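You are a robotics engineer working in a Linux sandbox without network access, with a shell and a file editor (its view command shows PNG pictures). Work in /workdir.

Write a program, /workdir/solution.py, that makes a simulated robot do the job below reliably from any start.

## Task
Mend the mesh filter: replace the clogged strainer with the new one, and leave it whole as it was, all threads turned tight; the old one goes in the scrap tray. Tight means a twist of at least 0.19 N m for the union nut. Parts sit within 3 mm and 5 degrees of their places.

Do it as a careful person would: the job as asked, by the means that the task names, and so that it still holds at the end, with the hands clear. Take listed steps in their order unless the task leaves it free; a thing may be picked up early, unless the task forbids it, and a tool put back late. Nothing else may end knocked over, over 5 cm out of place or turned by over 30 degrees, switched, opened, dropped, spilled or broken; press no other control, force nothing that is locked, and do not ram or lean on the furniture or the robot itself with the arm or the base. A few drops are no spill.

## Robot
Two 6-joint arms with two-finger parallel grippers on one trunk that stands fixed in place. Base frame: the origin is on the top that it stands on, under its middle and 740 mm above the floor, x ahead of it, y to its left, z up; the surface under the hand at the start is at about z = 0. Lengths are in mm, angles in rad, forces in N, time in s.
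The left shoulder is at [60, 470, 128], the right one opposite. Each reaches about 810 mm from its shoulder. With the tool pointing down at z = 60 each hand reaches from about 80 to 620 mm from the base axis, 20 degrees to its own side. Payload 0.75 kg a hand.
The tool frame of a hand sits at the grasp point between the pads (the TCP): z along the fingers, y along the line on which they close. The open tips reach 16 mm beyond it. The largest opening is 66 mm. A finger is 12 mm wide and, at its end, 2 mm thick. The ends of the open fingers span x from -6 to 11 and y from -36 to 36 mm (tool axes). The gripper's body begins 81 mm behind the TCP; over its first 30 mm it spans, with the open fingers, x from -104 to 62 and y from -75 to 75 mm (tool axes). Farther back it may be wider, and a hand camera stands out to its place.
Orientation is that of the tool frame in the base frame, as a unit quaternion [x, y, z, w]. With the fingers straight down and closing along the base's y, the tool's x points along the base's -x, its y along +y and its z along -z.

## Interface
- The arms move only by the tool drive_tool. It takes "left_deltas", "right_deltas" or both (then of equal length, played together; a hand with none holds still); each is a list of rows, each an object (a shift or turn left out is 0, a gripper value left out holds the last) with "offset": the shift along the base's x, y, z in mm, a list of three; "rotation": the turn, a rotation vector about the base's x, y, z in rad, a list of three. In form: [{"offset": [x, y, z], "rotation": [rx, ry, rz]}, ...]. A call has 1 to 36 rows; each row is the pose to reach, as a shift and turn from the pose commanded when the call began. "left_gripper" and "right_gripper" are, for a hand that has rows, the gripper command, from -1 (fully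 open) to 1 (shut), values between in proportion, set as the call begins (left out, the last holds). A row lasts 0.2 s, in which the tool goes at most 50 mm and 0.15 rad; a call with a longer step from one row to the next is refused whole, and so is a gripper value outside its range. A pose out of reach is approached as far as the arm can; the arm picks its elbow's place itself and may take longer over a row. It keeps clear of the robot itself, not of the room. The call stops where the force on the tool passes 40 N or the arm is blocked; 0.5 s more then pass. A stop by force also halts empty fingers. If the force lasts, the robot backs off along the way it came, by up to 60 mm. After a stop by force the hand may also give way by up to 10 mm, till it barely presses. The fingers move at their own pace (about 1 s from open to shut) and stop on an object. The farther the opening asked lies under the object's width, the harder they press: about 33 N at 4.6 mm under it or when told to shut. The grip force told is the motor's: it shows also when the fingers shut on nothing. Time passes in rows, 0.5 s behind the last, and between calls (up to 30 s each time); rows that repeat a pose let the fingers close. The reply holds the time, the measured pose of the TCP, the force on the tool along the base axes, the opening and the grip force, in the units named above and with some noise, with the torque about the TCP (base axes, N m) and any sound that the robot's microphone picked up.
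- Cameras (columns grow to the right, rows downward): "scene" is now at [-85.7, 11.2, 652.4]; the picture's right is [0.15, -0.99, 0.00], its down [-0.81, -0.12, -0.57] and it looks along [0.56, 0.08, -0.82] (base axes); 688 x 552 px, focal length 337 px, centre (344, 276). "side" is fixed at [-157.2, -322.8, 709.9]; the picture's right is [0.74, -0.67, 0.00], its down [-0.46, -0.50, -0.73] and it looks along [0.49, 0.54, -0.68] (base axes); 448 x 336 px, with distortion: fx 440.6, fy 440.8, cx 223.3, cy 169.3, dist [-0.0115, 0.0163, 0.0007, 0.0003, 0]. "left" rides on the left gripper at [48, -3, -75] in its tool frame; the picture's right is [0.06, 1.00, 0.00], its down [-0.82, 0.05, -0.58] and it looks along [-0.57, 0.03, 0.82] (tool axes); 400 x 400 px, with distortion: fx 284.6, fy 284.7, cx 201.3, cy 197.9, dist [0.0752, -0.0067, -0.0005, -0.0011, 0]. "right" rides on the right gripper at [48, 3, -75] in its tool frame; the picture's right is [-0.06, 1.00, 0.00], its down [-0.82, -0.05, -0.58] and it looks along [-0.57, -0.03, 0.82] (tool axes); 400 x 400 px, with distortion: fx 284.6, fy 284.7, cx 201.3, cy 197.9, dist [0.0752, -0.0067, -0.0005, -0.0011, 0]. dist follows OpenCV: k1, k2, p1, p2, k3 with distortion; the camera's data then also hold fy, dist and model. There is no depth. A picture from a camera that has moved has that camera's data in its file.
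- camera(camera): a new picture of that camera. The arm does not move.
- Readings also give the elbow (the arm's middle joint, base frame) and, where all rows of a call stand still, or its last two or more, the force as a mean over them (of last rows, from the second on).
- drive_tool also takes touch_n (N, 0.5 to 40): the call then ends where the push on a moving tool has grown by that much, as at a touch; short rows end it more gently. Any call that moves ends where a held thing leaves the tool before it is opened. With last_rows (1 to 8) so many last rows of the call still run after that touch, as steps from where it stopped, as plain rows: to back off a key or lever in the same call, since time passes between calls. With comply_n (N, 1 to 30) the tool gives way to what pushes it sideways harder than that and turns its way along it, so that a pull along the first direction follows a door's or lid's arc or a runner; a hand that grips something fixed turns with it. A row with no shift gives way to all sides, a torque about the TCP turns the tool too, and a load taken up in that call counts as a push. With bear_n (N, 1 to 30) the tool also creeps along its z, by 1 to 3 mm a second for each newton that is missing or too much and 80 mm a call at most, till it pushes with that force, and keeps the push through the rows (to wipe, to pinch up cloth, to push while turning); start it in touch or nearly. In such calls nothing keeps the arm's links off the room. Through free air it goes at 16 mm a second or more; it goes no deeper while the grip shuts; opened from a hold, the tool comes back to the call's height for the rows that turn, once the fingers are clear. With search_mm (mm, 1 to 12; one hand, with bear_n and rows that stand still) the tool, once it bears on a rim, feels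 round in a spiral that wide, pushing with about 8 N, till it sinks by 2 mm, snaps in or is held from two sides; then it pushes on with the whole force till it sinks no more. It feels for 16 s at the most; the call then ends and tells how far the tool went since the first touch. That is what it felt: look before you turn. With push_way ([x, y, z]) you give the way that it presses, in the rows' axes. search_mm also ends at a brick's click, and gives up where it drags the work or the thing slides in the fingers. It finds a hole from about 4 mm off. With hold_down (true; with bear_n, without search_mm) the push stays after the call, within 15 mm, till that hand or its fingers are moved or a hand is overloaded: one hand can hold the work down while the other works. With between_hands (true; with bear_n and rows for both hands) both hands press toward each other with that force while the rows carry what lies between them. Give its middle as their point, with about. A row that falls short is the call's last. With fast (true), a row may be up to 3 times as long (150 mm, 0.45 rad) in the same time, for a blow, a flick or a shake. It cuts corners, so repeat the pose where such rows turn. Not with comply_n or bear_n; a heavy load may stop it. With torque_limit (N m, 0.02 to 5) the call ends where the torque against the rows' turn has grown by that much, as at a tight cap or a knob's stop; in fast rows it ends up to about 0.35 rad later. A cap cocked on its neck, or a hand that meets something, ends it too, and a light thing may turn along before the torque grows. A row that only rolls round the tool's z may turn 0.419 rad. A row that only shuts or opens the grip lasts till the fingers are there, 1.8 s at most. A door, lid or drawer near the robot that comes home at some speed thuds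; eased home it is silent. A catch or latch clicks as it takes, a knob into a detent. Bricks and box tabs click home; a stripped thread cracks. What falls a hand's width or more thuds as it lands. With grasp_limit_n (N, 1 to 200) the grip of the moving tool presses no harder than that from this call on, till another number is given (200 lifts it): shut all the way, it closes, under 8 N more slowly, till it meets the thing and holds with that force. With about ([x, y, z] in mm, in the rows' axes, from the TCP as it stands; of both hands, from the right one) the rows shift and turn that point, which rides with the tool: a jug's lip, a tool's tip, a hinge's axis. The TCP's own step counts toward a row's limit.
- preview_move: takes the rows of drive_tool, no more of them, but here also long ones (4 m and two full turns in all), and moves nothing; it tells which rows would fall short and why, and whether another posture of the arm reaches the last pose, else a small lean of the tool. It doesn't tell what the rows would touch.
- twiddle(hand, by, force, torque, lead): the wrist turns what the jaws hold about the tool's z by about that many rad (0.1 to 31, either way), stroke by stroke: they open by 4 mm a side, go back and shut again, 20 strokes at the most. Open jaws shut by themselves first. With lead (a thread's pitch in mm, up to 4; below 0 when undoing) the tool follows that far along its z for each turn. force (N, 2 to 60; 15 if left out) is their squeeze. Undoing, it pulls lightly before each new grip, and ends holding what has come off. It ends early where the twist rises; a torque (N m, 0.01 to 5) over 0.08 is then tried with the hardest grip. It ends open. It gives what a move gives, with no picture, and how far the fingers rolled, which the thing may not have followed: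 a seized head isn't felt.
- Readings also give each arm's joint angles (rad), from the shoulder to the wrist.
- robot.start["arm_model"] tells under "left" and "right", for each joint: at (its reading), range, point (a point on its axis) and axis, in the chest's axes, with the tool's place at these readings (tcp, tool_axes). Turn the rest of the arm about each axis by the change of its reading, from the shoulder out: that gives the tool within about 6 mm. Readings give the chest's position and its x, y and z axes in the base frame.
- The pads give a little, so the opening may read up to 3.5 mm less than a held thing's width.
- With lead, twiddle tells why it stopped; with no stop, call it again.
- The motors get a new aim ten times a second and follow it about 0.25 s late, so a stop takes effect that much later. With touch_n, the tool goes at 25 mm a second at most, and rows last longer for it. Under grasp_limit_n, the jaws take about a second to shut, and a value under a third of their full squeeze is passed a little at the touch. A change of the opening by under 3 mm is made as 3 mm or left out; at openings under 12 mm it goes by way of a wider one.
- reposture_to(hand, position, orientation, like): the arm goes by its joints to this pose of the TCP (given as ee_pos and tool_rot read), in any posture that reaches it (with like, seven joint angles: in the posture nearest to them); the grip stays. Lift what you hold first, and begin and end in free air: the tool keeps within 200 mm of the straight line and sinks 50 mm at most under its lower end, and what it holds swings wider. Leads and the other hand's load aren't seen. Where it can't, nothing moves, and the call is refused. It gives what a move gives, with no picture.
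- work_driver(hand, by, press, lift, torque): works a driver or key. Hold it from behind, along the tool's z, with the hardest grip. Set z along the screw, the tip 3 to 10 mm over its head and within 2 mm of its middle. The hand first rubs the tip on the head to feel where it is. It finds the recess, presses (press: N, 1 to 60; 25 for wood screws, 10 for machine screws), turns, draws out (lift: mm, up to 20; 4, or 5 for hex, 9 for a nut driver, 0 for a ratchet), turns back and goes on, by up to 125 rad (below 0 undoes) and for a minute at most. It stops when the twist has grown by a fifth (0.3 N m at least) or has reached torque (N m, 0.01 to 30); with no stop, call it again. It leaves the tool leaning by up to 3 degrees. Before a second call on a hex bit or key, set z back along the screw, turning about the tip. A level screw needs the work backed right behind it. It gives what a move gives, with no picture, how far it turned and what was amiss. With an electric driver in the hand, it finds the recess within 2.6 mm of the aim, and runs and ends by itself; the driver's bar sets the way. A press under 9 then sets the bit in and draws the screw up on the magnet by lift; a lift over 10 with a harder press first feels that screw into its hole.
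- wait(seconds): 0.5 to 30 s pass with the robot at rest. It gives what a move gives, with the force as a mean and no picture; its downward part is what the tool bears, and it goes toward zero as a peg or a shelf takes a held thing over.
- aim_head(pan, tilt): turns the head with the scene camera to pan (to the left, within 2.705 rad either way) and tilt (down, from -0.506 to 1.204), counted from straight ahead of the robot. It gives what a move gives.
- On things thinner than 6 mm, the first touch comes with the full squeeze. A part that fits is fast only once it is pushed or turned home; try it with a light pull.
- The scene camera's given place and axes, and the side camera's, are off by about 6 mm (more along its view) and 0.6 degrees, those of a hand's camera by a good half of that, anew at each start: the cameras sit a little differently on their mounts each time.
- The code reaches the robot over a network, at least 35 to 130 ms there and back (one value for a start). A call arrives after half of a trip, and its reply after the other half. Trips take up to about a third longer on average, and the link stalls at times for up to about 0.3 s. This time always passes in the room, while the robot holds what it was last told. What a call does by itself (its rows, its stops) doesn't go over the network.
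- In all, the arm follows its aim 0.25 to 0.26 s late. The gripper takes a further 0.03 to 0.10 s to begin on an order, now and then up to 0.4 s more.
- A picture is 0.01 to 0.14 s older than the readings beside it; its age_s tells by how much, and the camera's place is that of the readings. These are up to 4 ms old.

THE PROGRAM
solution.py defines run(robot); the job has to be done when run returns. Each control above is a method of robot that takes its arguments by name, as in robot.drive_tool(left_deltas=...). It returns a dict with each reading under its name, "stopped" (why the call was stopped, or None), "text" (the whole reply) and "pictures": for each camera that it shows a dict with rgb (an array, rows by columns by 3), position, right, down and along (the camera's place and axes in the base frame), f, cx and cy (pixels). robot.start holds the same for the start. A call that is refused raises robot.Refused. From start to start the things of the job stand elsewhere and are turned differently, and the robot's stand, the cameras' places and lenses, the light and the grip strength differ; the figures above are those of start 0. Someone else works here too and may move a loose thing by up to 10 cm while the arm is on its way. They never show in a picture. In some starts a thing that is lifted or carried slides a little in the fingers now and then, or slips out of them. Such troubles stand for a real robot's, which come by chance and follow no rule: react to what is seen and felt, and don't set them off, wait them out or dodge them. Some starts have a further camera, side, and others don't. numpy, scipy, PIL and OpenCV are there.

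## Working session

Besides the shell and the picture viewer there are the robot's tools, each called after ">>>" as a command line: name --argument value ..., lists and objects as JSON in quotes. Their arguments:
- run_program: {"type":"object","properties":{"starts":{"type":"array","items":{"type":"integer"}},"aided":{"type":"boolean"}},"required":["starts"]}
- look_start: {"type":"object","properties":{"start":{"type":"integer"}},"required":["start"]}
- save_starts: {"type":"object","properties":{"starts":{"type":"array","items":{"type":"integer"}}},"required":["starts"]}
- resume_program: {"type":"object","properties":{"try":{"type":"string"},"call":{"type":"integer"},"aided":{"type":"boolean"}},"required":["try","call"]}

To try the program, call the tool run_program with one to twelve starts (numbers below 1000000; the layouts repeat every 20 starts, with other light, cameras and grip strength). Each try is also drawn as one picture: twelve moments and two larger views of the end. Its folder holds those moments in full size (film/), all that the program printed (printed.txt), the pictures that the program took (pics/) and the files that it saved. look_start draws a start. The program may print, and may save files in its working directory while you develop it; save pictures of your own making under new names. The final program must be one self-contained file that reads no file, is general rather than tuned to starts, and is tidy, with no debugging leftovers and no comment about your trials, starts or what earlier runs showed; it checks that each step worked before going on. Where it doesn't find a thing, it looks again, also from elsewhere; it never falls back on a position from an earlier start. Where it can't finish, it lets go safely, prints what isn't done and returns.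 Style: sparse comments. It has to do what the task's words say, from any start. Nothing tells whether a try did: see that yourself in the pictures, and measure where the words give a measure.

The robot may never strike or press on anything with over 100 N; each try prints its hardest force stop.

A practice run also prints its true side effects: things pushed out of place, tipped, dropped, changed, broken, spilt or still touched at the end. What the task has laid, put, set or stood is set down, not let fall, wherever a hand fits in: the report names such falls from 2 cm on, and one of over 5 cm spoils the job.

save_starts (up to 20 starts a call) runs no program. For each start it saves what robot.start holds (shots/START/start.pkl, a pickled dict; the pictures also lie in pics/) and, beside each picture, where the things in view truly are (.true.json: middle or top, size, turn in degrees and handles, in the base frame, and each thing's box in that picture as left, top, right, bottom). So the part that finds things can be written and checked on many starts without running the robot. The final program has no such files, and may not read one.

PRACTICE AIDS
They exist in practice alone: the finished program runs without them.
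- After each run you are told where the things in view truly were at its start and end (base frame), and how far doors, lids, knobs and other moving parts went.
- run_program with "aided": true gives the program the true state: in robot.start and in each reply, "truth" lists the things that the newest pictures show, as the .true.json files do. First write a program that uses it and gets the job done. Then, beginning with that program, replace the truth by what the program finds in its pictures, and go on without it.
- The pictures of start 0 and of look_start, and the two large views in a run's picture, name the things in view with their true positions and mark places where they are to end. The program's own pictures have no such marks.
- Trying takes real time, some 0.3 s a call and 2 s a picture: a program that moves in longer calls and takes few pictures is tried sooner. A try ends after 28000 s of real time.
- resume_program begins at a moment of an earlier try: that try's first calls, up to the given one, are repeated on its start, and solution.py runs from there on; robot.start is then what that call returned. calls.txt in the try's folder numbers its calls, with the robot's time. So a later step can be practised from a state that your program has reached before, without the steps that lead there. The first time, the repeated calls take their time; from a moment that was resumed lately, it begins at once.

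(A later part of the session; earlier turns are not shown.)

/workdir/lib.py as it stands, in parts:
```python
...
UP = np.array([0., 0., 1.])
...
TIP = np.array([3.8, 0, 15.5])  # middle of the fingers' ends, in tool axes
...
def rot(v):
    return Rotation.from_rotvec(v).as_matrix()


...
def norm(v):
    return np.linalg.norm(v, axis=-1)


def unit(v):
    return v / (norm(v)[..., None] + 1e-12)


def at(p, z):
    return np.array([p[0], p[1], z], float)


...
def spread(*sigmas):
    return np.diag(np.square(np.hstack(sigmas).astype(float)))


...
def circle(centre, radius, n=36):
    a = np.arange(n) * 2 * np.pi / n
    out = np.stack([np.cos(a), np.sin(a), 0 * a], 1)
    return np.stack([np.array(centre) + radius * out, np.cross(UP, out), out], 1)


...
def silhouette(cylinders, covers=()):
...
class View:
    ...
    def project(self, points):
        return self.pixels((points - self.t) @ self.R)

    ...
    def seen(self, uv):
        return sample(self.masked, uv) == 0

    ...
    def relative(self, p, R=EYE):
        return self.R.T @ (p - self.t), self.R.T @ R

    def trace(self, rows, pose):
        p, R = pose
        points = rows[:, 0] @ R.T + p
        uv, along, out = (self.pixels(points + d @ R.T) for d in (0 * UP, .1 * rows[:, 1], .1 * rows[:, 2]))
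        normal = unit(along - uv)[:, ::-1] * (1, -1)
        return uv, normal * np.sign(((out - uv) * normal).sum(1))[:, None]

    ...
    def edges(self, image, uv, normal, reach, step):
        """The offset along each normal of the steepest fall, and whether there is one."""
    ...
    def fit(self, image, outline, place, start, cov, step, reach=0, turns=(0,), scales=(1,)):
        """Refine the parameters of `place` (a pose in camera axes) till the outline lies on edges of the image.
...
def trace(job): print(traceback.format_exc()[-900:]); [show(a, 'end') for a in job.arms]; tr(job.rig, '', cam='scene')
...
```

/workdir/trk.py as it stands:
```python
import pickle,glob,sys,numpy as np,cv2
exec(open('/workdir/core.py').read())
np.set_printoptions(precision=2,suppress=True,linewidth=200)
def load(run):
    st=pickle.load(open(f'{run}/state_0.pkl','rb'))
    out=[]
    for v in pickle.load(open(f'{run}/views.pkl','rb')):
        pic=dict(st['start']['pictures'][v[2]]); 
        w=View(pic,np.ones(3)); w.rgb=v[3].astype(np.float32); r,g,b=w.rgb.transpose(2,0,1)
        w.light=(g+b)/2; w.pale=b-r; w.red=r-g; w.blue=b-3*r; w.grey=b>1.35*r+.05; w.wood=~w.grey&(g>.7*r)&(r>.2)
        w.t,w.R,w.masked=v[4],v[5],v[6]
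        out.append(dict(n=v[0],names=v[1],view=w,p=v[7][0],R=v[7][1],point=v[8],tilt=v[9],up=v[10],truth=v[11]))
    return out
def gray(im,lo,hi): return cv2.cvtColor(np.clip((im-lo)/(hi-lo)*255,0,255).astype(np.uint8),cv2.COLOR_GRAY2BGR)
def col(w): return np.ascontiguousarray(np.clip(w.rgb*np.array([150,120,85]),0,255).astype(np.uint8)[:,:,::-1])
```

View /workdir/v/h3.png

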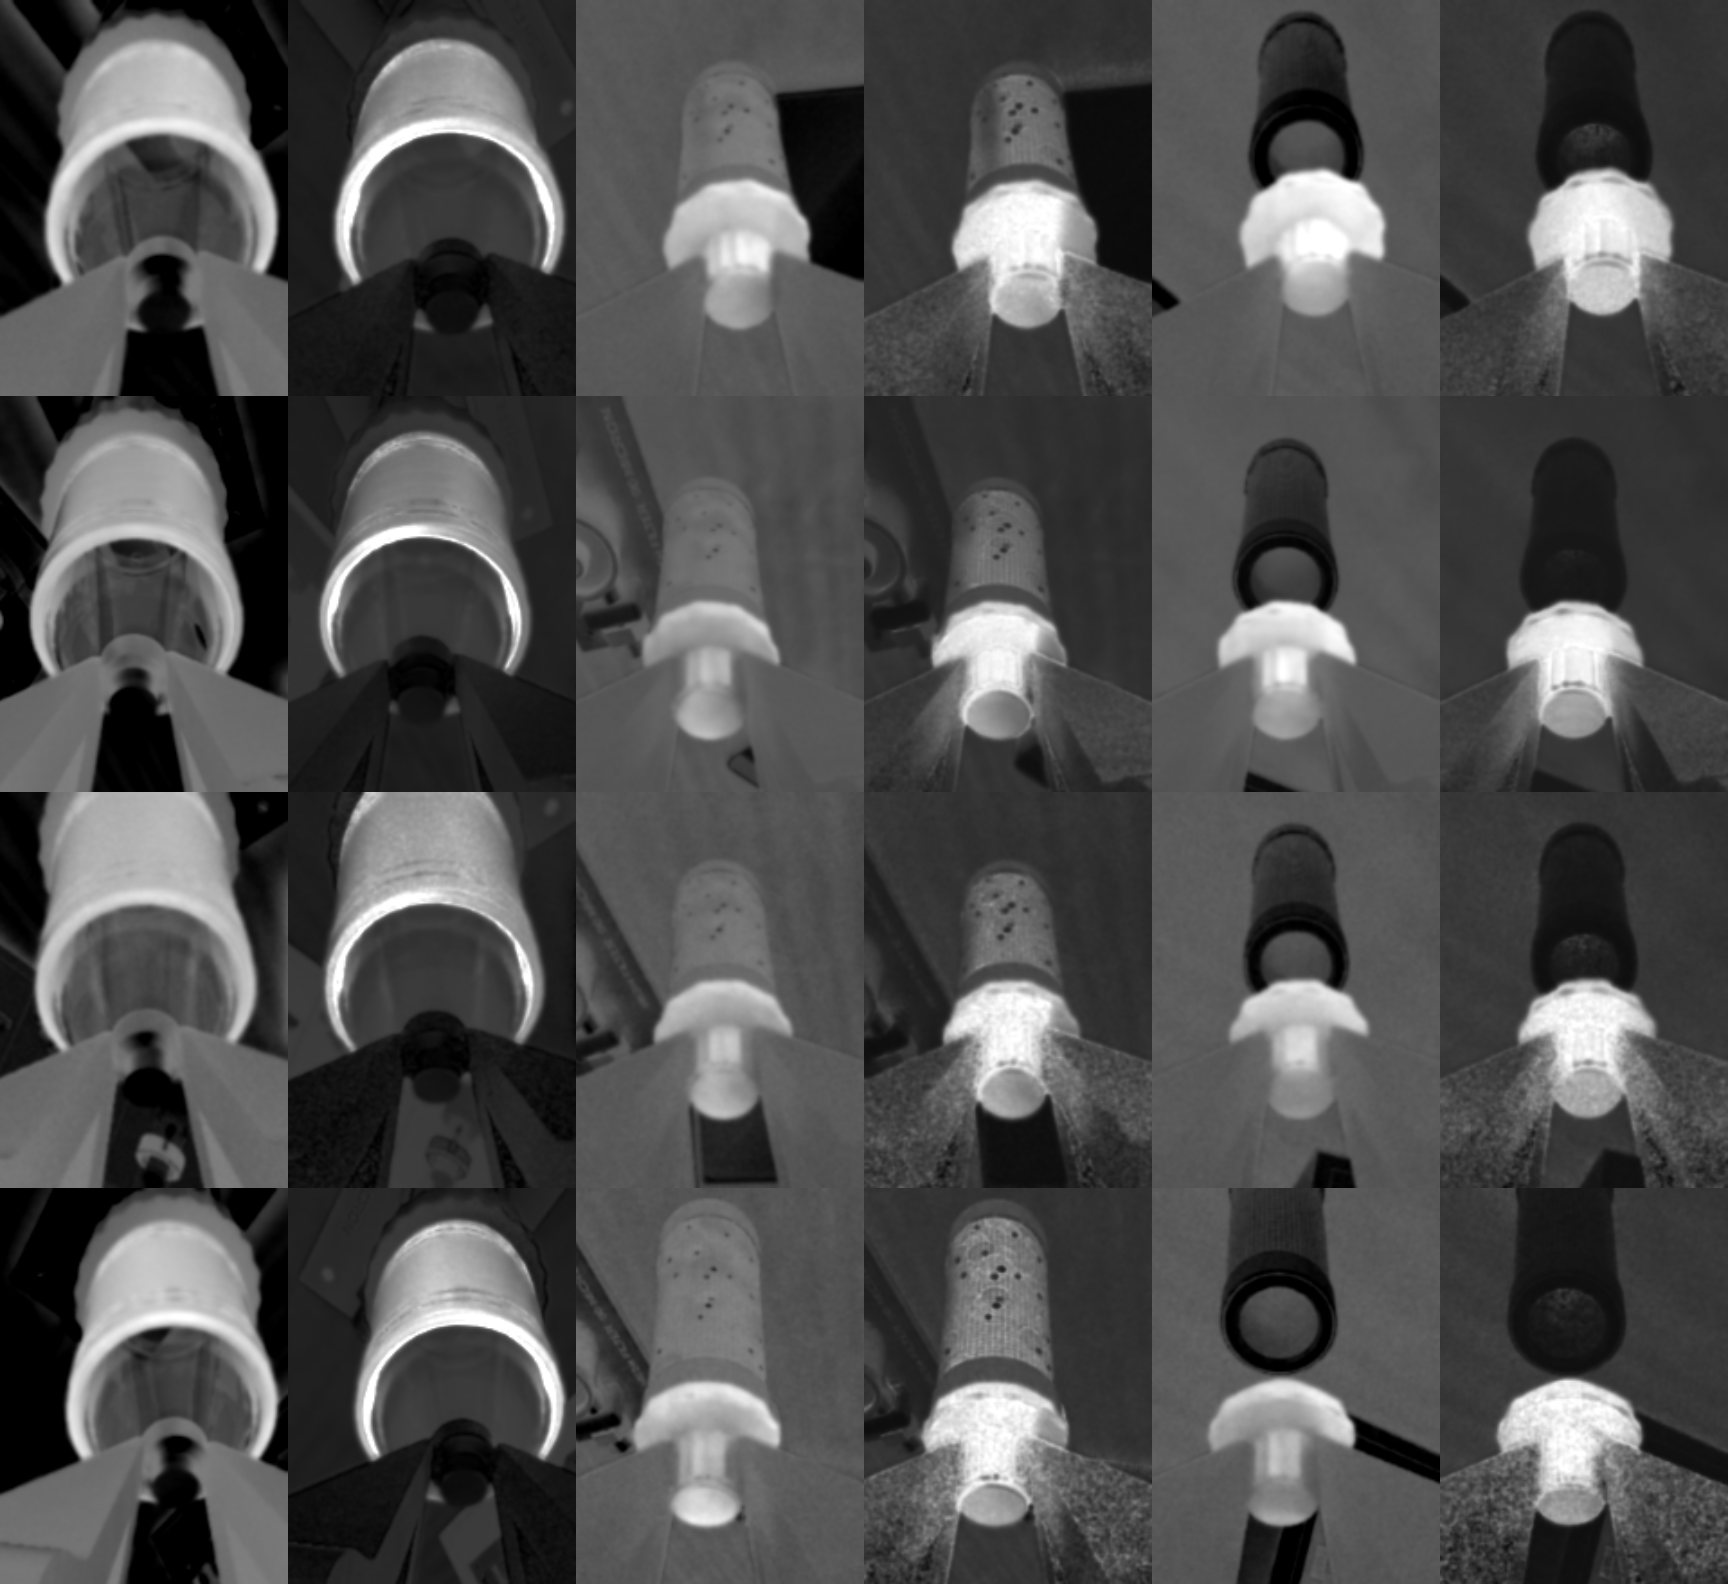

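```bash
cd /workdir; cat > t5.py <<'E'
from trk import *
def hollow(cyl, bore):
    outer=silhouette(cyl)
    ring=circle((0,0,cyl[-1][1]),bore); ring[:,2]*=-1
    def outline(eye):
        return np.vstack([outer(eye), ring[ring[:,0,:2]@eye[:2]>-.3*bore*norm(eye[:2])]])
    return outline
SL=hollow([(16,82,23)],20)
PL=silhouette([(8,11,13.7),(11,25,6.3)])
def track(d,image,outline,step,foot,grip,sig,reach=14):
    w=d['view']; R0=d['R']@d['up']; p0=d['p']+foot*R0[:,2]
    # axes of arm plane
    h=unit(at(d['R'][:,0]*-1,0)); A=np.stack([h,np.cross(UP,h),UP],1)
    def world(x):
        R=rot(A@[x[4],x[3],0])@R0
        g=p0+grip*R0[:,2]+A@x[:3]
        return g-grip*R[:,2],R
    x,cov,hits,share=w.fit(image,outline,lambda x:w.relative(*world(x)),np.zeros(5),spread(*sig),step,reach,scales=(.92,.96,1,1.04))
    p,R=world(x)
    rows=outline((w.t-p)@R)
    return x,np.sqrt(np.diag(cov)),hits,share,(p-p0)@A,w.project(rows[:,0]@R.T+p)
if __name__=='__main__':
  for run in sorted(glob.glob('runs/02[34]_*')):
    V=load(run)
    for d in V:
        w=d['view']
        if d['names'][0]=='bowl':
            x,s,h,sh,f,uv=track(d,w.blue,SL,.5,0,96,(2,1,4,.08,.02))
            tt=[t for t in d['truth'] or [] if t['name']=='filter bowl']
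            print(run[9:],d['n'],'grip',x[:3],'tilt',np.degrees(x[3:]),'foot',f,h,'%.2f'%sh,'sd',s[:3],(tt[0]['tilt'],tt[0]['foot_top_z'][0]-d['p'][2].round(1)) if tt else '')
E
python3 t5.py
```

```text
start100 81 grip [-1.09 -0.47 -1.17] tilt [-2.61  0.25] foot [ 3.28 -0.05 -1.09] 64 0.71 sd [0.12 0.06 0.18] (2, np.float64(-1.1999999999999886))
start100 87 grip [ 0.76 -0.36  0.38] tilt [-0.76  0.16] foot [ 2.03 -0.08  0.39] 65 0.73 sd [0.14 0.06 0.22] (2, np.float64(-0.5))
start100 193 grip [ 0.82 -0.29 -1.02] tilt [-0.54  0.45] foot [ 1.72  0.45 -1.02] 67 0.74 sd [0.12 0.06 0.18] (0, np.float64(0.30000000000001137))
start101 84 grip [-1.38  0.04 -1.52] tilt [-1.52  0.21] foot [ 1.16  0.39 -1.5 ] 61 0.65 sd [0.08 0.06 0.22] (1, np.float64(-0.6999999999999886))
start101 90 grip [-0.32  0.12  1.23] tilt [ 0.11 -0.1 ] foot [-0.51 -0.04  1.23] 58 0.63 sd [0.09 0.06 0.2 ] (1, np.float64(-0.5))
start101 198 grip [ 0.38  0.85 -0.62] tilt [-0.68  0.27] foot [ 1.52  1.3  -0.63] 62 0.67 sd [0.08 0.06 0.22] (0, np.float64(0.4000000000000057))
start102 81 grip [-1.86  0.68 -0.1 ] tilt [-1.84 -0.1 ] foot [ 1.23  0.51 -0.05] 65 0.71 sd [0.12 0.06 0.19] (1, np.float64(-0.6999999999999886))
start102 87 grip [-0.83  0.2   0.9 ] tilt [-0.4   0.15] foot [-0.16  0.46  0.9 ] 67 0.74 sd [0.14 0.06 0.21] (1, np.float64(-0.5))
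start102 189 grip [-0.26  0.07 -0.05] tilt [-0.75 -0.33] foot [ 1.01 -0.49 -0.05] 66 0.73 sd [0.12 0.06 0.18] (0, np.float64(0.4000000000000057))
start104 89 grip [-1.59  0.54 -0.81] tilt [-1.41 -0.84] foot [ 0.77 -0.87 -0.78] 53 0.64 sd [0.15 0.06 0.25] (3, np.float64(-1.3000000000000114))
start104 95 grip [ 0.61 -0.28  0.63] tilt [-0.16  0.23] foot [0.88 0.1  0.64] 58 0.68 sd [0.15 0.06 0.25] (2, np.float64(-0.8))
start105 80 grip [ 0.54  0.17 -0.25] tilt [-0.82  0.5 ] foot [ 1.92  1.   -0.24] 65 0.71 sd [0.09 0.06 0.22] (1, np.float64(-0.30000000000001137))
start105 86 grip [-0.1  -0.41  2.15] tilt [-0.   0.6] foot [-0.1   0.6   2.15] 58 0.64 sd [0.09 0.07 0.2 ] (0, np.float64(0.0))
start105 197 grip [ 0.66  0.18 -0.03] tilt [-0.37 -0.38] foot [ 1.28 -0.45 -0.04] 60 0.67 sd [0.09 0.06 0.26] (1, np.float64(0.30000000000001137))
start106 100 grip [-1.03 -0.44 -1.44] tilt [-1.58  0.5 ] foot [ 1.62  0.41 -1.42] 58 0.63 sd [0.09 0.06 0.22] (1, np.float64(-0.9000000000000057))
start106 106 grip [0.   0.02 0.62] tilt [-0.46 -0.03] foot [ 0.77 -0.04  0.62] 54 0.59 sd [0.1  0.06 0.22] (1, np.float64(-0.9))
start106 210 grip [-0.46  0.03 -0.37] tilt [-0.58  0.48] foot [ 0.52  0.84 -0.37] 56 0.60 sd [0.09 0.07 0.22] (1, np.float64(0.30000000000001137))
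start107 84 grip [-1.45  0.36 -0.84] tilt [-1.91 -0.06] foot [ 1.75  0.25 -0.78] 54 0.57 sd [0.1  0.07 0.22] (2, np.float64(-0.6999999999999886))
start107 90 grip [ 0.21 -0.48  1.29] tilt [0.26 0.48] foot [-0.22  0.33  1.3 ] 64 0.70 sd [0.1  0.06 0.22] (1, np.float64(-0.9))
start107 200 grip [ 1.71  0.82 -0.13] tilt [0.08 0.2 ] foot [ 1.58  1.15 -0.13] 56 0.62 sd [0.12 0.07 0.26] (1, np.float64(0.9000000000000057))
start109 79 grip [-1.77  0.08 -0.27] tilt [-1.69  0.09] foot [ 1.07  0.23 -0.23] 60 0.65 sd [0.08 0.07 0.21] (2, np.float64(-1.1999999999999886))
start109 84 grip [-0.54 -0.08  1.68] tilt [0.11 0.12] foot [-0.72  0.11  1.68] 58 0.62 sd [0.08 0.06 0.21] (1, np.float64(-0.4))
start109 193 grip [ 1.12 -0.79  0.22] tilt [-0.39  0.35] foot [ 1.77 -0.21  0.22] 63 0.70 sd [0.09 0.06 0.24] (0, np.float64(0.19999999999998863))
start111 85 grip [-0.75 -0.44 -0.27] tilt [-1.12 -0.19] foot [ 1.12 -0.76 -0.24] 61 0.64 sd [0.1  0.07 0.21] (1, np.float64(-0.4000000000000057))
start111 91 grip [-1.62 -0.9   1.54] tilt [-0.34 -0.18] foot [-1.05 -1.2   1.55] 67 0.71 sd [0.1  0.07 0.2 ] (1, np.float64(0.3))
start111 226 grip [ 0.04  0.25 -0.17] tilt [-0.76 -0.43] foot [ 1.3  -0.47 -0.17] 65 0.70 sd [0.1  0.06 0.21] (1, np.float64(-0.30000000000001137))
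start112 87 grip [ 0.56 -0.17 -0.3 ] tilt [-1.02  0.01] foot [ 2.27 -0.15 -0.29] 69 0.75 sd [0.09 0.06 0.22] (1, np.float64(-0.6999999999999886))
start112 93 grip [-0.52 -0.77  2.09] tilt [0.1  0.11] foot [-0.68 -0.58  2.09] 68 0.75 sd [0.09 0.06 0.2 ] (0, np.float64(-0.6))
start112 205 grip [ 0.95 -0.    0.64] tilt [-0.55  1.11] foot [1.88 1.85 0.65] 64 0.69 sd [0.09 0.06 0.21] (0, np.float64(1.0))
start117 82 grip [-0.81 -0.24 -1.81] tilt [-1.34  0.38] foot [ 1.44  0.39 -1.79] 63 0.68 sd [0.1  0.07 0.25] (1, np.float64(-0.8000000000000114))
start117 88 grip [-0.12 -0.36  0.93] tilt [-0.06  0.1 ] foot [-0.01 -0.2   0.93] 60 0.65 sd [0.1  0.07 0.24] (0, np.float64(-0.1))
start117 195 grip [ 0.74 -0.51 -1.39] tilt [-0.51  0.44] foot [ 1.6   0.22 -1.39] 64 0.69 sd [0.1  0.07 0.24] (0, np.float64(0.19999999999998863))
start118 84 grip [-1.44 -0.24  0.15] tilt [-0.62 -0.18] foot [-0.41 -0.54  0.16] 56 0.64 sd [0.09 0.06 0.23] (2, np.float64(-0.5))
start118 90 grip [ 0.13 -0.01  1.76] tilt [ 0.27 -0.49] foot [-0.33 -0.83  1.76] 55 0.65 sd [0.09 0.06 0.19] (1, np.float64(-0.7))
start118 199 grip [ 0.94 -0.42  0.06] tilt [ 0.91 -0.16] foot [-0.59 -0.69  0.09] 53 0.62 sd [0.1  0.06 0.25] (0, np.float64(0.09999999999999432))
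start142930 82 grip [-0.97 -0.15 -0.54] tilt [-1.27  0.13] foot [ 1.16  0.07 -0.51] 61 0.64 sd [0.1  0.06 0.21] 
start142930 88 grip [-0.08  0.04  1.46] tilt [0.11 0.01] foot [-0.26  0.05  1.46] 58 0.61 sd [0.11 0.07 0.23] 
start142930 202 grip [  0.81  -0.01 -10.25] tilt [-0.5   0.38] foot [  1.65   0.62 -10.26] 67 0.70 sd [0.1  0.07 0.22] 
start261836 80 grip [-0.53  0.66  0.13] tilt [-1.64 -0.2 ] foot [2.22 0.33 0.16] 55 0.59 sd [0.08 0.06 0.21] 
start261836 86 grip [ 0.35 -0.01  2.  ] tilt [0.38 0.25] foot [-0.29  0.41  2.  ] 54 0.59 sd [0.08 0.07 0.19] 
start261836 191 grip [0.76 0.44 1.25] tilt [-0.48  0.34] foot [1.57 1.01 1.26] 59 0.65 sd [0.08 0.07 0.22] 
start26587 82 grip [-1.27  0.45 -0.33] tilt [-1.75  0.97] foot [ 1.66  2.08 -0.27] 60 0.63 sd [0.1  0.06 0.22] 
start26587 88 grip [-0.3   0.67  2.21] tilt [-0.08  0.68] foot [-0.17  1.81  2.23] 56 0.60 sd [0.1  0.07 0.21] 
start26587 192 grip [ 1.06 -0.33  0.14] tilt [-0.66  1.01] foot [2.17 1.36 0.15] 57 0.61 sd [0.1  0.06 0.22] 
start318703 92 grip [-0.77  0.01 -0.29] tilt [-1.23  0.31] foot [ 1.28  0.54 -0.28] 60 0.65 sd [0.08 0.06 0.21] 
start318703 98 grip [-0.61 -0.29  1.63] tilt [0.18 0.5 ] foot [-0.92  0.54  1.63] 60 0.65 sd [0.08 0.06 0.19] 
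start470562 86 grip [-0.29  0.51 -0.07] tilt [-1.36 -0.02] foot [ 1.99  0.48 -0.04] 67 0.71 sd [0.14 0.06 0.19] 
start470562 92 grip [-1.07  0.55  1.43] tilt [-0.41  0.09] foot [-0.39  0.69  1.44] 62 0.67 sd [0.14 0.06 0.18] 
start470562 212 grip [-0.33  0.29  0.07] tilt [-1.31 -0.43] foot [ 1.86 -0.43  0.1 ] 62 0.67 sd [0.13 0.06 0.17] 
start48213 84 grip [-0.15  0.12 -0.44] tilt [-1.2   0.48] foot [ 1.86  0.93 -0.42] 61 0.66 sd [0.1  0.07 0.25] 
start48213 91 grip [-0.02 -0.32  1.95] tilt [-0.65  0.48] foot [1.07 0.49 1.95] 62 0.67 sd [0.1  0.07 0.2 ] 
start48213 205 grip [ 0.16 -0.14  0.12] tilt [-0.23  0.76] foot [0.54 1.14 0.13] 62 0.67 sd [0.1  0.07 0.24] 
start55019 81 grip [-0.66  0.21 -1.06] tilt [-2.51  1.01] foot [ 3.55  1.9  -0.96] 62 0.67 sd [0.11 0.07 0.24] 
start55019 87 grip [-0.45  0.38  1.64] tilt [-0.05  0.35] foot [-0.37  0.96  1.64] 67 0.72 sd [0.11 0.07 0.24] 
start55019 192 grip [ 0.69  0.32 -0.25] tilt [-0.58  0.53] foot [ 1.66  1.21 -0.25] 61 0.66 sd [0.1  0.07 0.24] 
start604124 86 grip [-0.72  0.47 -0.64] tilt [-0.58  0.58] foot [ 0.25  1.45 -0.63] 48 0.55 sd [0.13 0.07 0.2 ] 
start604124 92 grip [-0.48  0.27  1.22] tilt [-0.36  0.36] foot [0.12 0.87 1.23] 57 0.66 sd [0.12 0.07 0.18] 
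start604124 200 grip [ 0.65 -0.06 -0.31] tilt [-0.1   0.41] foot [ 0.82  0.63 -0.31] 56 0.65 sd [0.15 0.07 0.26] 
start730414 84 grip [0.36 0.34 0.11] tilt [-1.36  0.2 ] foot [2.64 0.68 0.13] 63 0.68 sd [0.1  0.07 0.23] 
start730414 90 grip [-0.97 -0.07  2.2 ] tilt [0.47 0.27] foot [-1.76  0.39  2.2 ] 59 0.63 sd [0.1  0.07 0.23] 
start730414 206 grip [0.36 0.04 0.53] tilt [-0.44  0.48] foot [1.1  0.84 0.53] 56 0.62 sd [0.1  0.07 0.25] 
start877728 82 grip [-0.64  0.45 -0.06] tilt [-1.86  0.86] foot [ 2.48  1.89 -0.01] 58 0.64 sd [0.08 0.07 0.22] 
start877728 87 grip [1.97 0.6  0.94] tilt [0.13 0.19] foot [1.76 0.91 0.94] 57 0.63 sd [0.09 0.07 0.2 ] 
start877728 198 grip [1.32 0.28 0.55] tilt [0.11 0.18] foot [1.14 0.58 0.55] 63 0.70 sd [0.08 0.07 0.2 ] 
start9915 82 grip [-0.94 -0.31 -1.05] tilt [-1.36  0.31] foot [ 1.33  0.21 -1.04] 59 0.63 sd [0.09 0.07 0.24] 
start9915 88 grip [-0.6  -0.19  1.12] tilt [-0.05 -0.03] foot [-0.51 -0.24  1.12] 57 0.62 sd [0.09 0.07 0.21] 
start9915 199 grip [ 0.68 -0.43 -0.69] tilt [-0.5   0.29] foot [ 1.52  0.06 -0.7 ] 60 0.66 sd [0.1  0.07 0.24] 
start993451 83 grip [-2.35  0.01 -0.5 ] tilt [-2.57 -0.61] foot [ 1.96 -1.01 -0.41] 62 0.65 sd [0.09 0.06 0.21] 
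start993451 89 grip [0.65 0.54 1.22] tilt [-0.07 -0.64] foot [ 0.76 -0.53  1.22] 64 0.69 sd [0.09 0.06 0.2 ] 
start993451 204 grip [1.94 0.09 0.47] tilt [-0.55 -0.64] foot [ 2.86 -0.99  0.47] 59 0.64 sd [0.1  0.06 0.24] 
```

```bash
cd /workdir; cat > t6.py <<'E'
from t5 import *
for run in sorted(glob.glob('runs/02[34]_*')):
    V=load(run); s_=run[14:]+' '
    for k,d in enumerate(V):
        w=d['view']
        if d['names'][0]=='plug':
            long=np.linalg.norm(d['point'])>60
            x,s,h,sh,f,uv=track(d,w.red,PL,.15,54*long,17,(2,1,4,.08,.02))
            s_+=f"| {x[0]:4.1f} {x[1]:4.1f} {x[2]:4.1f} t{np.degrees(x[3]):4.1f} h{h} {sh:.2f} "
            tt=[t for t in d['truth'] or [] if t['name']=='swirl plug']
            if tt: s_+=f"({tt[0]['tilt']},{tt[0]['foot_top_z'][0]-d['p'][2]-54*long:.1f})"
    print(s_)
E
python3 t6.py
```

```text
100 |  1.5 -0.3 -2.9 t 4.8 h29 0.76 (1,-0.6)|  1.2 -0.5 -2.3 t 2.7 h30 0.79 (0,-0.3)|  2.0 -0.4 -3.3 t 4.8 h27 0.69 (0,0.6)|  4.0 -0.7 -3.3 t 2.0 h31 0.79 (2,-1.0)
101 | -1.0  0.2  1.2 t-13.7 h32 0.89 (2,0.5)| -1.6  0.2  2.2 t-13.8 h34 0.92 (2,-0.2)| -1.0  0.2  1.0 t-14.0 h30 0.81 (2,-0.2)|  2.3 -0.1 -3.4 t-1.2 h26 0.74 (0,-0.1)
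102 |  1.6  0.2 -1.8 t 1.9 h27 0.73 (2,-1.1)|  1.1  0.1 -1.4 t 0.3 h26 0.74 (1,-1.0)|  2.1  0.2 -2.2 t 1.4 h27 0.77 (1,-0.5)|  3.2  0.1 -2.1 t 1.0 h26 0.79 (0,0.2)
104 |  1.4  0.1 -2.0 t 1.0 h27 0.90 (0,-1.2)|  1.2  0.1 -1.7 t-0.3 h27 0.93 (0,-1.1)|  1.4  0.1 -2.6 t-1.5 h26 0.90 (0,0.3)|  2.4 -0.2 -2.5 t-2.7 h28 1.00 (3,-1.0)
105 |  1.9  0.3 -2.5 t-0.0 h25 0.93 (1,-0.1)|  0.7  0.1 -1.3 t-0.9 h25 0.93 (1,-0.1)|  1.9  0.0 -2.2 t 0.6 h26 0.93 (1,0.1)|  0.8  0.2 -2.9 t-2.6 h25 0.89 (0,-1.1)
106 | -3.2 -0.0  0.5 t-11.9 h31 0.84 (0,-0.1)| -2.9 -0.2  1.1 t-11.1 h33 0.89 (0,0.4)| -3.0 -0.1  1.1 t-13.4 h32 0.84 (0,0.0)| -2.7 -0.1  0.9 t-13.4 h31 0.82 (0,0.4)
107 |  1.5  0.1 -3.0 t 4.1 h33 0.94 (1,-1.8)|  1.4  0.3 -1.6 t 1.1 h32 0.94 (1,-0.8)|  1.8 -0.0 -2.5 t 0.1 h30 0.88 (1,-1.3)|  1.5  0.2 -1.6 t 2.4 h30 0.88 (0,0.9)
109 |  0.8 -0.0 -1.4 t-1.1 h24 0.75 (0,-0.6)| -2.5 -0.2  2.8 t-12.4 h30 0.91 (0,-0.8)| -2.0 -0.3  2.1 t-12.5 h28 0.82 (1,0.0)|  0.9 -0.3 -2.4 t-2.0 h26 0.93 (3,-0.6)
111 |  1.3 -0.0 -1.6 t 1.7 h30 0.83 (2,-1.3)|  0.6 -0.3 -1.1 t 2.6 h26 0.72 (1,-0.7)|  0.8 -0.2 -1.7 t 0.7 h26 0.72 (1,-0.1)|  2.7 -0.2 -1.3 t-2.3 h28 0.85 (5,-0.3)
112 |  1.3 -0.1 -2.1 t 2.7 h33 1.00 (2,-1.9)|  1.1  0.2 -1.7 t 6.3 h33 0.97 (0,-1.0)|  2.5 -0.2 -1.9 t 1.5 h31 0.94 (0,1.0)|  0.3  0.1 -2.6 t 1.2 h32 1.00 (3,-0.2)
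117 |  1.4 -0.0 -2.3 t 2.6 h36 0.95 (1,0.7)|  0.1  0.2 -1.8 t-0.7 h32 0.86 (1,0.0)|  0.7  0.2 -2.6 t 2.0 h36 0.95 (1,-0.3)|  0.2  0.2 -2.2 t 1.4 h34 0.89 (3,-0.3)
118 |  0.8 -0.4 -2.6 t 3.6 h32 0.84 (3,-1.2)|  0.2  0.1 -1.7 t 2.8 h27 0.68 (2,-1.0)|  1.1  0.1 -3.0 t 1.4 h29 0.74 (2,-0.8)|  1.6 -0.2 -1.9 t-0.6 h28 0.80 (3,0.5)
142930 |  1.6  0.0 -2.1 t-0.0 h26 0.76 |  1.3 -0.1 -1.7 t 0.1 h26 0.76 |  1.8  0.2 -4.9 t 0.7 h31 0.82 |  0.3  0.1 -2.5 t-1.0 h26 0.79 
261836 |  1.8  0.3 -1.3 t-2.0 h28 0.85 |  0.7  0.2  0.3 t-7.1 h30 0.91 |  0.2  0.3  0.7 t-10.6 h30 0.91 | -0.2  0.0 -0.4 t-8.8 h29 0.88 
26587 |  1.1 -0.2 -1.7 t 4.1 h31 0.89 |  1.2 -0.1 -1.4 t 3.7 h30 0.94 |  1.3 -0.1 -1.9 t 1.7 h30 0.91 |  0.9 -0.2 -2.2 t 2.9 h31 0.94 
318703 |  0.8 -0.4 -4.2 t-5.0 h25 0.66 | -0.6 -0.1 -2.5 t-9.6 h33 0.85 | -1.8 -0.3 -4.9 t-12.3 h32 0.80 
470562 |  2.3 -0.2 -1.8 t 2.3 h27 0.77 |  1.8  0.0 -1.1 t 0.2 h27 0.77 |  2.1 -0.3 -1.5 t 0.5 h28 0.78 |  2.6  0.0 -2.1 t 2.4 h27 0.77 
48213 |  1.2 -0.0 -2.5 t 0.5 h26 0.74 |  1.3  0.0 -2.4 t 5.9 h30 0.83 |  1.7 -0.4 -2.7 t 0.1 h28 0.80 |  2.3 -0.3 -3.3 t 0.9 h29 0.85 
55019 |  1.7 -0.2 -2.4 t-1.9 h33 0.92 |  1.2 -0.2 -1.5 t-2.6 h29 0.83 |  2.1  0.1 -1.8 t-5.2 h28 0.80 |  2.9 -0.2 -2.8 t-1.8 h28 0.80 
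604124 | -2.2  0.2  2.7 t-13.2 h34 0.92 | -1.4 -0.0  2.1 t-10.3 h33 0.94 | -2.1 -0.1  2.6 t-14.1 h33 0.92 | -1.3 -0.3  0.3 t-10.9 h30 0.91 
730414 |  1.0 -0.1 -1.9 t 2.3 h27 0.79 |  1.0 -0.2 -1.4 t 1.2 h30 0.88 |  1.2 -0.2 -2.3 t 0.4 h28 0.82 |  2.3 -0.1 -2.0 t 1.2 h28 0.82 
877728 |  0.1  0.5  1.3 t-10.9 h28 0.82 |  0.4  0.5  0.9 t-9.2 h27 0.84 |  1.1  0.3 -0.9 t-7.3 h27 0.84 |  0.8  0.2 -1.8 t-5.5 h28 0.90 
9915 | -2.6 -0.1  1.2 t-12.8 h34 0.89 | -2.2 -0.0  0.8 t-10.3 h29 0.81 | -2.8 -0.2  1.7 t-15.3 h34 0.89 | -1.3 -0.5 -1.7 t-4.9 h25 0.69 
993451 |  1.3  0.1 -2.9 t 2.0 h30 0.81 |  1.2  0.3 -3.9 t 0.4 h31 0.82 |  2.5  0.2 -4.9 t 0.0 h33 0.87 |  1.2 -0.0 -2.3 t-1.3 h24 0.80 
```

```bash
cd /workdir; cat > t7.py <<'E'
from t5 import *
ims=[]
for run,k in [('023_start101',2),('023_start106',3),('023_start100',4),('023_start117',5),('024_start9915',3),('023_start112',4)]:
    d=load('runs/'+run)[k]; w=d['view']; long=np.linalg.norm(d['point'])>60
    x,s,h,sh,f,uv=track(d,w.red,PL,.15,54*long,17,(2,1,4,.08,.02))
    R0=d['R']@d['up']; p0=d['p']+54*long*R0[:,2]
    uv0=w.project(PL((w.t-p0)@R0)[:,0]@R0.T+p0)
    c=uv0.mean(0).astype(int)-(55,50); Z=5.5
    im=cv2.resize(np.clip(col(w)[c[1]:c[1]+115,c[0]:c[0]+110]*1.5,0,255).astype(np.uint8),None,fx=Z,fy=Z,interpolation=cv2.INTER_CUBIC)
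    for u,cl in ((uv0,(0,255,0)),(uv,(255,255,0))):
        for p in u: cv2.circle(im,tuple(np.rint((p-c+.5)*Z-.5).astype(int)),2,cl,-1)
    ims.append(im)
cv2.imwrite('v/h4.png',np.vstack([np.hstack(ims[:3]),np.hstack(ims[3:])]))
E
python3 t7.py
```

```text
(no output)
```

View /workdir/v/h4.png

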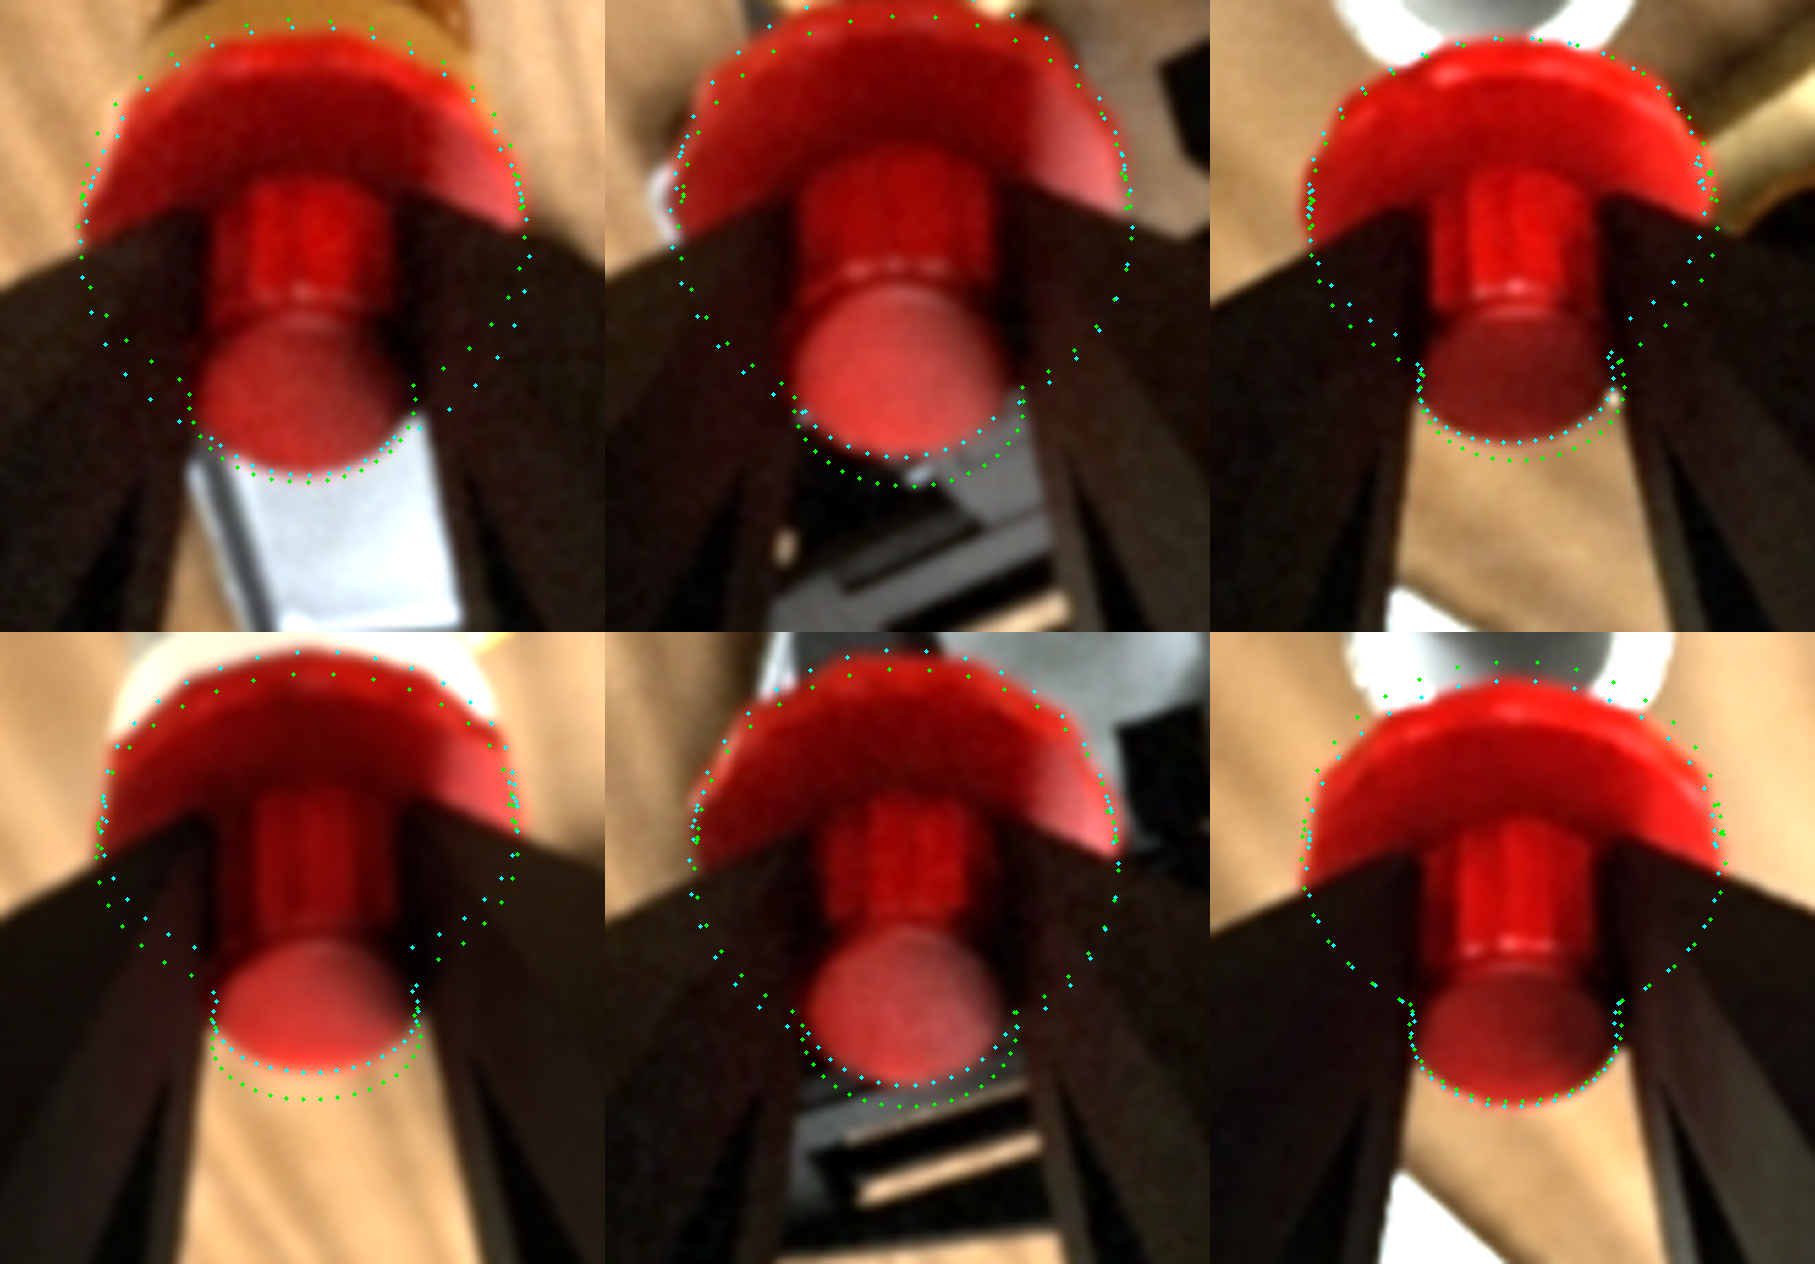

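```bash
cd /workdir; cat > t8.py <<'E'
from trk import *
PL=silhouette([(8,11,13.7),(11,25,6.2)])
def cam(d):
    w=d['view']; return w.relative(d['p']-d['R']@d['point'],d['R'])
def learn(d,foot,colour):
    w=d['view']; t,T=cam(d); R=T@d['up']; im=colour(w)
    place=lambda x:(t+T@(foot+x),R)
    x=w.fit(im,PL,place,np.zeros(3),spread(2,1,1),.15,10)[0]
    p=place(x)[0]; rows=PL(-p@R); uv,n=w.trace(rows,(p,R)); off,good=w.edges(im,uv,n,3,.15); good&=w.seen(uv)
    rows=rows@R.T; rows[:,0]+=p
    rows[:,0,:2]+=n*off[:,None]*rows[:,0,2:]/w.focal
    rows[:,0]-=t
    return (rows@T)[good],x
def follow(d,rows,sig,colour):
    w=d['view']; t,T=cam(d)
    def place(x):
        R=rot([0,x[3],0]); return t+T@(TIP+d['up']@x[:3]-R@TIP),T@R
    x,c,h,sh=w.fit(colour(w),lambda e:rows,place,np.zeros(4),spread(*sig),.15,14,scales=(.92,.96,1))
    return x,h,sh
colour=lambda w:w.red
for run in sorted(glob.glob('runs/02[34]_*')):
    V=[d for d in load(run) if d['names'][0]=='plug']; s_=run[14:].ljust(7)
    d=V[0]; rows,x=learn(d,d['point']+54*d['up'][:,2],colour); s_+=f'{len(rows)} {x.round(1)}'.ljust(22)
    for d in V:
        x,h,sh=follow(d,rows,(float(sys.argv[1]),.3,4,float(sys.argv[2])),colour)
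        s_+=f"| {x[0]:4.1f} {x[2]:4.1f} t{np.degrees(x[3]):4.1f} {sh:.2f} "
        tt=[t for t in d['truth'] or [] if t['name']=='swirl plug']
        if tt: s_+=f"({tt[0]['tilt']},{tt[0]['foot_top_z'][0]-d['p'][2]-54*(np.linalg.norm(d['point'])>60):4.1f})"
    print(s_)
E
python3 t8.py .5 .01
```

```text
100    38 [-0.2 -0.4  2.2]   | -0.0  0.0 t-0.0 1.00 (1,-0.6)|  0.0  0.3 t-0.1 1.00 (0,-0.3)|  0.3 -0.2 t 0.0 1.00 (0, 0.6)|  0.8 -0.2 t-0.2 0.95 (2,-1.0)
101    36 [-1.5  0.   2.9]   | -0.0  0.0 t-0.0 1.00 (2, 0.5)| -0.6  0.9 t-0.0 0.97 (2,-0.2)|  0.0 -0.2 t-0.0 1.00 (2,-0.2)|  0.4 -0.1 t 0.0 1.00 (0,-0.1)
102    36 [-0.8  0.3  1.6]   |  0.0 -0.0 t-0.0 1.00 (2,-1.1)| -0.2  0.2 t-0.1 1.00 (1,-1.0)|  0.4 -0.1 t-0.0 1.00 (1,-0.5)|  0.2  0.8 t-0.0 1.00 (0, 0.2)
104    30 [-0.7  0.1  1.7]   | -0.0  0.0 t-0.0 1.00 (0,-1.2)|  0.1  0.2 t-0.1 1.00 (0,-1.1)|  0.2 -0.9 t-0.1 1.00 (0, 0.3)|  1.0 -0.3 t-0.2 1.00 (3,-1.0)
105    28 [-1.1  0.3  2.3]   | -0.0  0.0 t 0.0 1.00 (1,-0.1)| -0.8  0.8 t 0.1 0.96 (1,-0.1)| -0.3  0.7 t 0.1 0.74 (1, 0.1)|  0.1 -0.2 t-0.1 0.75 (0,-1.1)
106    37 [1.2 0.1 2.3]      | -0.0  0.0 t-0.0 1.00 (0,-0.1)|  0.1  0.9 t 0.1 1.00 (0, 0.4)|  0.5  0.1 t-0.1 1.00 (0, 0.0)|  0.5 -0.1 t-0.1 1.00 (0, 0.4)
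107    34 [-0.4  0.   2.2]   | -0.0  0.0 t 0.0 1.00 (1,-1.8)|  0.2  1.2 t-0.1 1.00 (1,-0.8)|  0.5  0.3 t-0.1 0.97 (1,-1.3)|  0.4  1.5 t-0.1 1.00 (0, 0.9)
109    33 [-0.5 -0.   1.4]   | -0.0  0.0 t-0.0 1.00 (0,-0.6)| -0.4  0.3 t-0.0 0.97 (0,-0.8)|  0.1 -0.4 t-0.1 0.94 (1, 0.0)|  0.4 -0.5 t-0.1 0.97 (3,-0.6)
111    36 [-0.4 -0.1  1.7]   | -0.0  0.0 t 0.0 1.00 (2,-1.3)| -0.2  0.2 t 0.0 0.92 (1,-0.7)| -0.2 -0.3 t 0.0 0.94 (1,-0.1)|  0.5  0.7 t-0.4 0.91 (5,-0.3)
112    33 [-0.3 -0.1  1.5]   | -0.0  0.0 t-0.0 1.00 (2,-1.9)| -0.2  0.5 t 0.2 0.91 (0,-1.0)|  1.1  0.4 t-0.1 0.97 (0, 1.0)|  0.5  0.2 t-0.1 0.94 (3,-0.2)
117    38 [-0.5  0.   2.4]   | -0.0  0.0 t-0.0 1.00 (1, 0.7)| -0.8  0.1 t-0.2 1.00 (1, 0.0)| -0.6 -0.4 t-0.1 1.00 (1,-0.3)|  0.1  0.8 t-0.1 1.00 (3,-0.3)
118    40 [ 0.3 -0.4  2.9]   | -0.0 -0.0 t-0.0 1.00 (3,-1.2)| -0.3  0.8 t-0.1 0.92 (2,-1.0)|  0.0 -0.2 t-0.2 0.95 (2,-0.8)|  0.8  2.5 t-0.2 1.00 (3, 0.5)
142930 34 [-0.9  0.   1.9]   |  0.0 -0.0 t-0.0 1.00 | -0.2  0.3 t 0.0 1.00 |  0.3 -2.8 t-0.0 1.00 |  1.0 -0.2 t-0.1 1.00 
261836 34 [-1.6  0.3  1.7]   | -0.0  0.0 t 0.0 1.00 | -0.2  0.3 t-0.1 0.91 |  0.2 -0.5 t-0.1 0.97 |  0.4 -0.1 t-0.1 0.94 
26587  33 [-0.3 -0.2  0.9]   | -0.0 -0.0 t-0.0 1.00 |  0.2  0.3 t-0.0 1.00 |  0.4 -0.4 t-0.1 1.00 |  0.2 -0.1 t-0.1 1.00 
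318703 38 [ 0.  -0.5  4.4]   | -0.0  0.0 t 0.0 1.00 | -0.2  0.2 t-0.0 1.00 | -0.5 -3.5 t-0.1 1.00 
470562 35 [-1.5 -0.1  1.7]   |  0.0 -0.0 t-0.0 1.00 | -0.1  0.3 t-0.2 1.00 | -0.0  0.1 t-0.1 1.00 | -0.1 -0.1 t 0.1 1.00 
48213  37 [-0.4  0.   2. ]   | -0.0  0.0 t-0.0 1.00 | -0.1  0.3 t 0.1 0.97 |  0.4 -0.3 t-0.1 1.00 |  0.3 -0.5 t-0.1 1.00 
55019  37 [-1.  -0.2  2.5]   | -0.0  0.0 t 0.0 1.00 | -0.0  0.4 t 0.0 1.00 |  0.9  0.1 t-0.1 0.97 |  0.6  0.1 t-0.1 1.00 
604124 35 [-0.8 -0.1  1.9]   | -0.0 -0.0 t 0.0 1.00 | -0.1  0.6 t-0.1 1.00 |  0.2 -0.5 t-0.1 1.00 |  0.5  0.4 t-0.2 1.00 
730414 34 [-0.3 -0.1  1.3]   |  0.0 -0.0 t-0.0 1.00 |  0.2  0.2 t-0.1 1.00 |  0.4 -0.8 t-0.1 1.00 |  0.5 -0.1 t-0.0 1.00 
877728 33 [-2.   0.3  2.3]   | -0.0  0.0 t 0.0 1.00 | -0.3  0.3 t 0.1 1.00 | -0.1 -0.7 t-0.0 1.00 | -0.4 -0.4 t-0.0 1.00 
9915   38 [ 0.4 -0.1  1.9]   |  0.0 -0.0 t-0.0 1.00 | -0.3  0.5 t 0.0 1.00 |  0.5 -0.3 t-0.1 1.00 |  0.3 -0.2 t-0.1 0.97 
993451 35 [0.  0.1 2.8]      |  0.0 -0.0 t-0.0 1.00 |  0.0 -1.1 t-0.1 1.00 |  0.9 -1.8 t-0.0 1.00 |  1.3  1.2 t-0.3 0.87 
```

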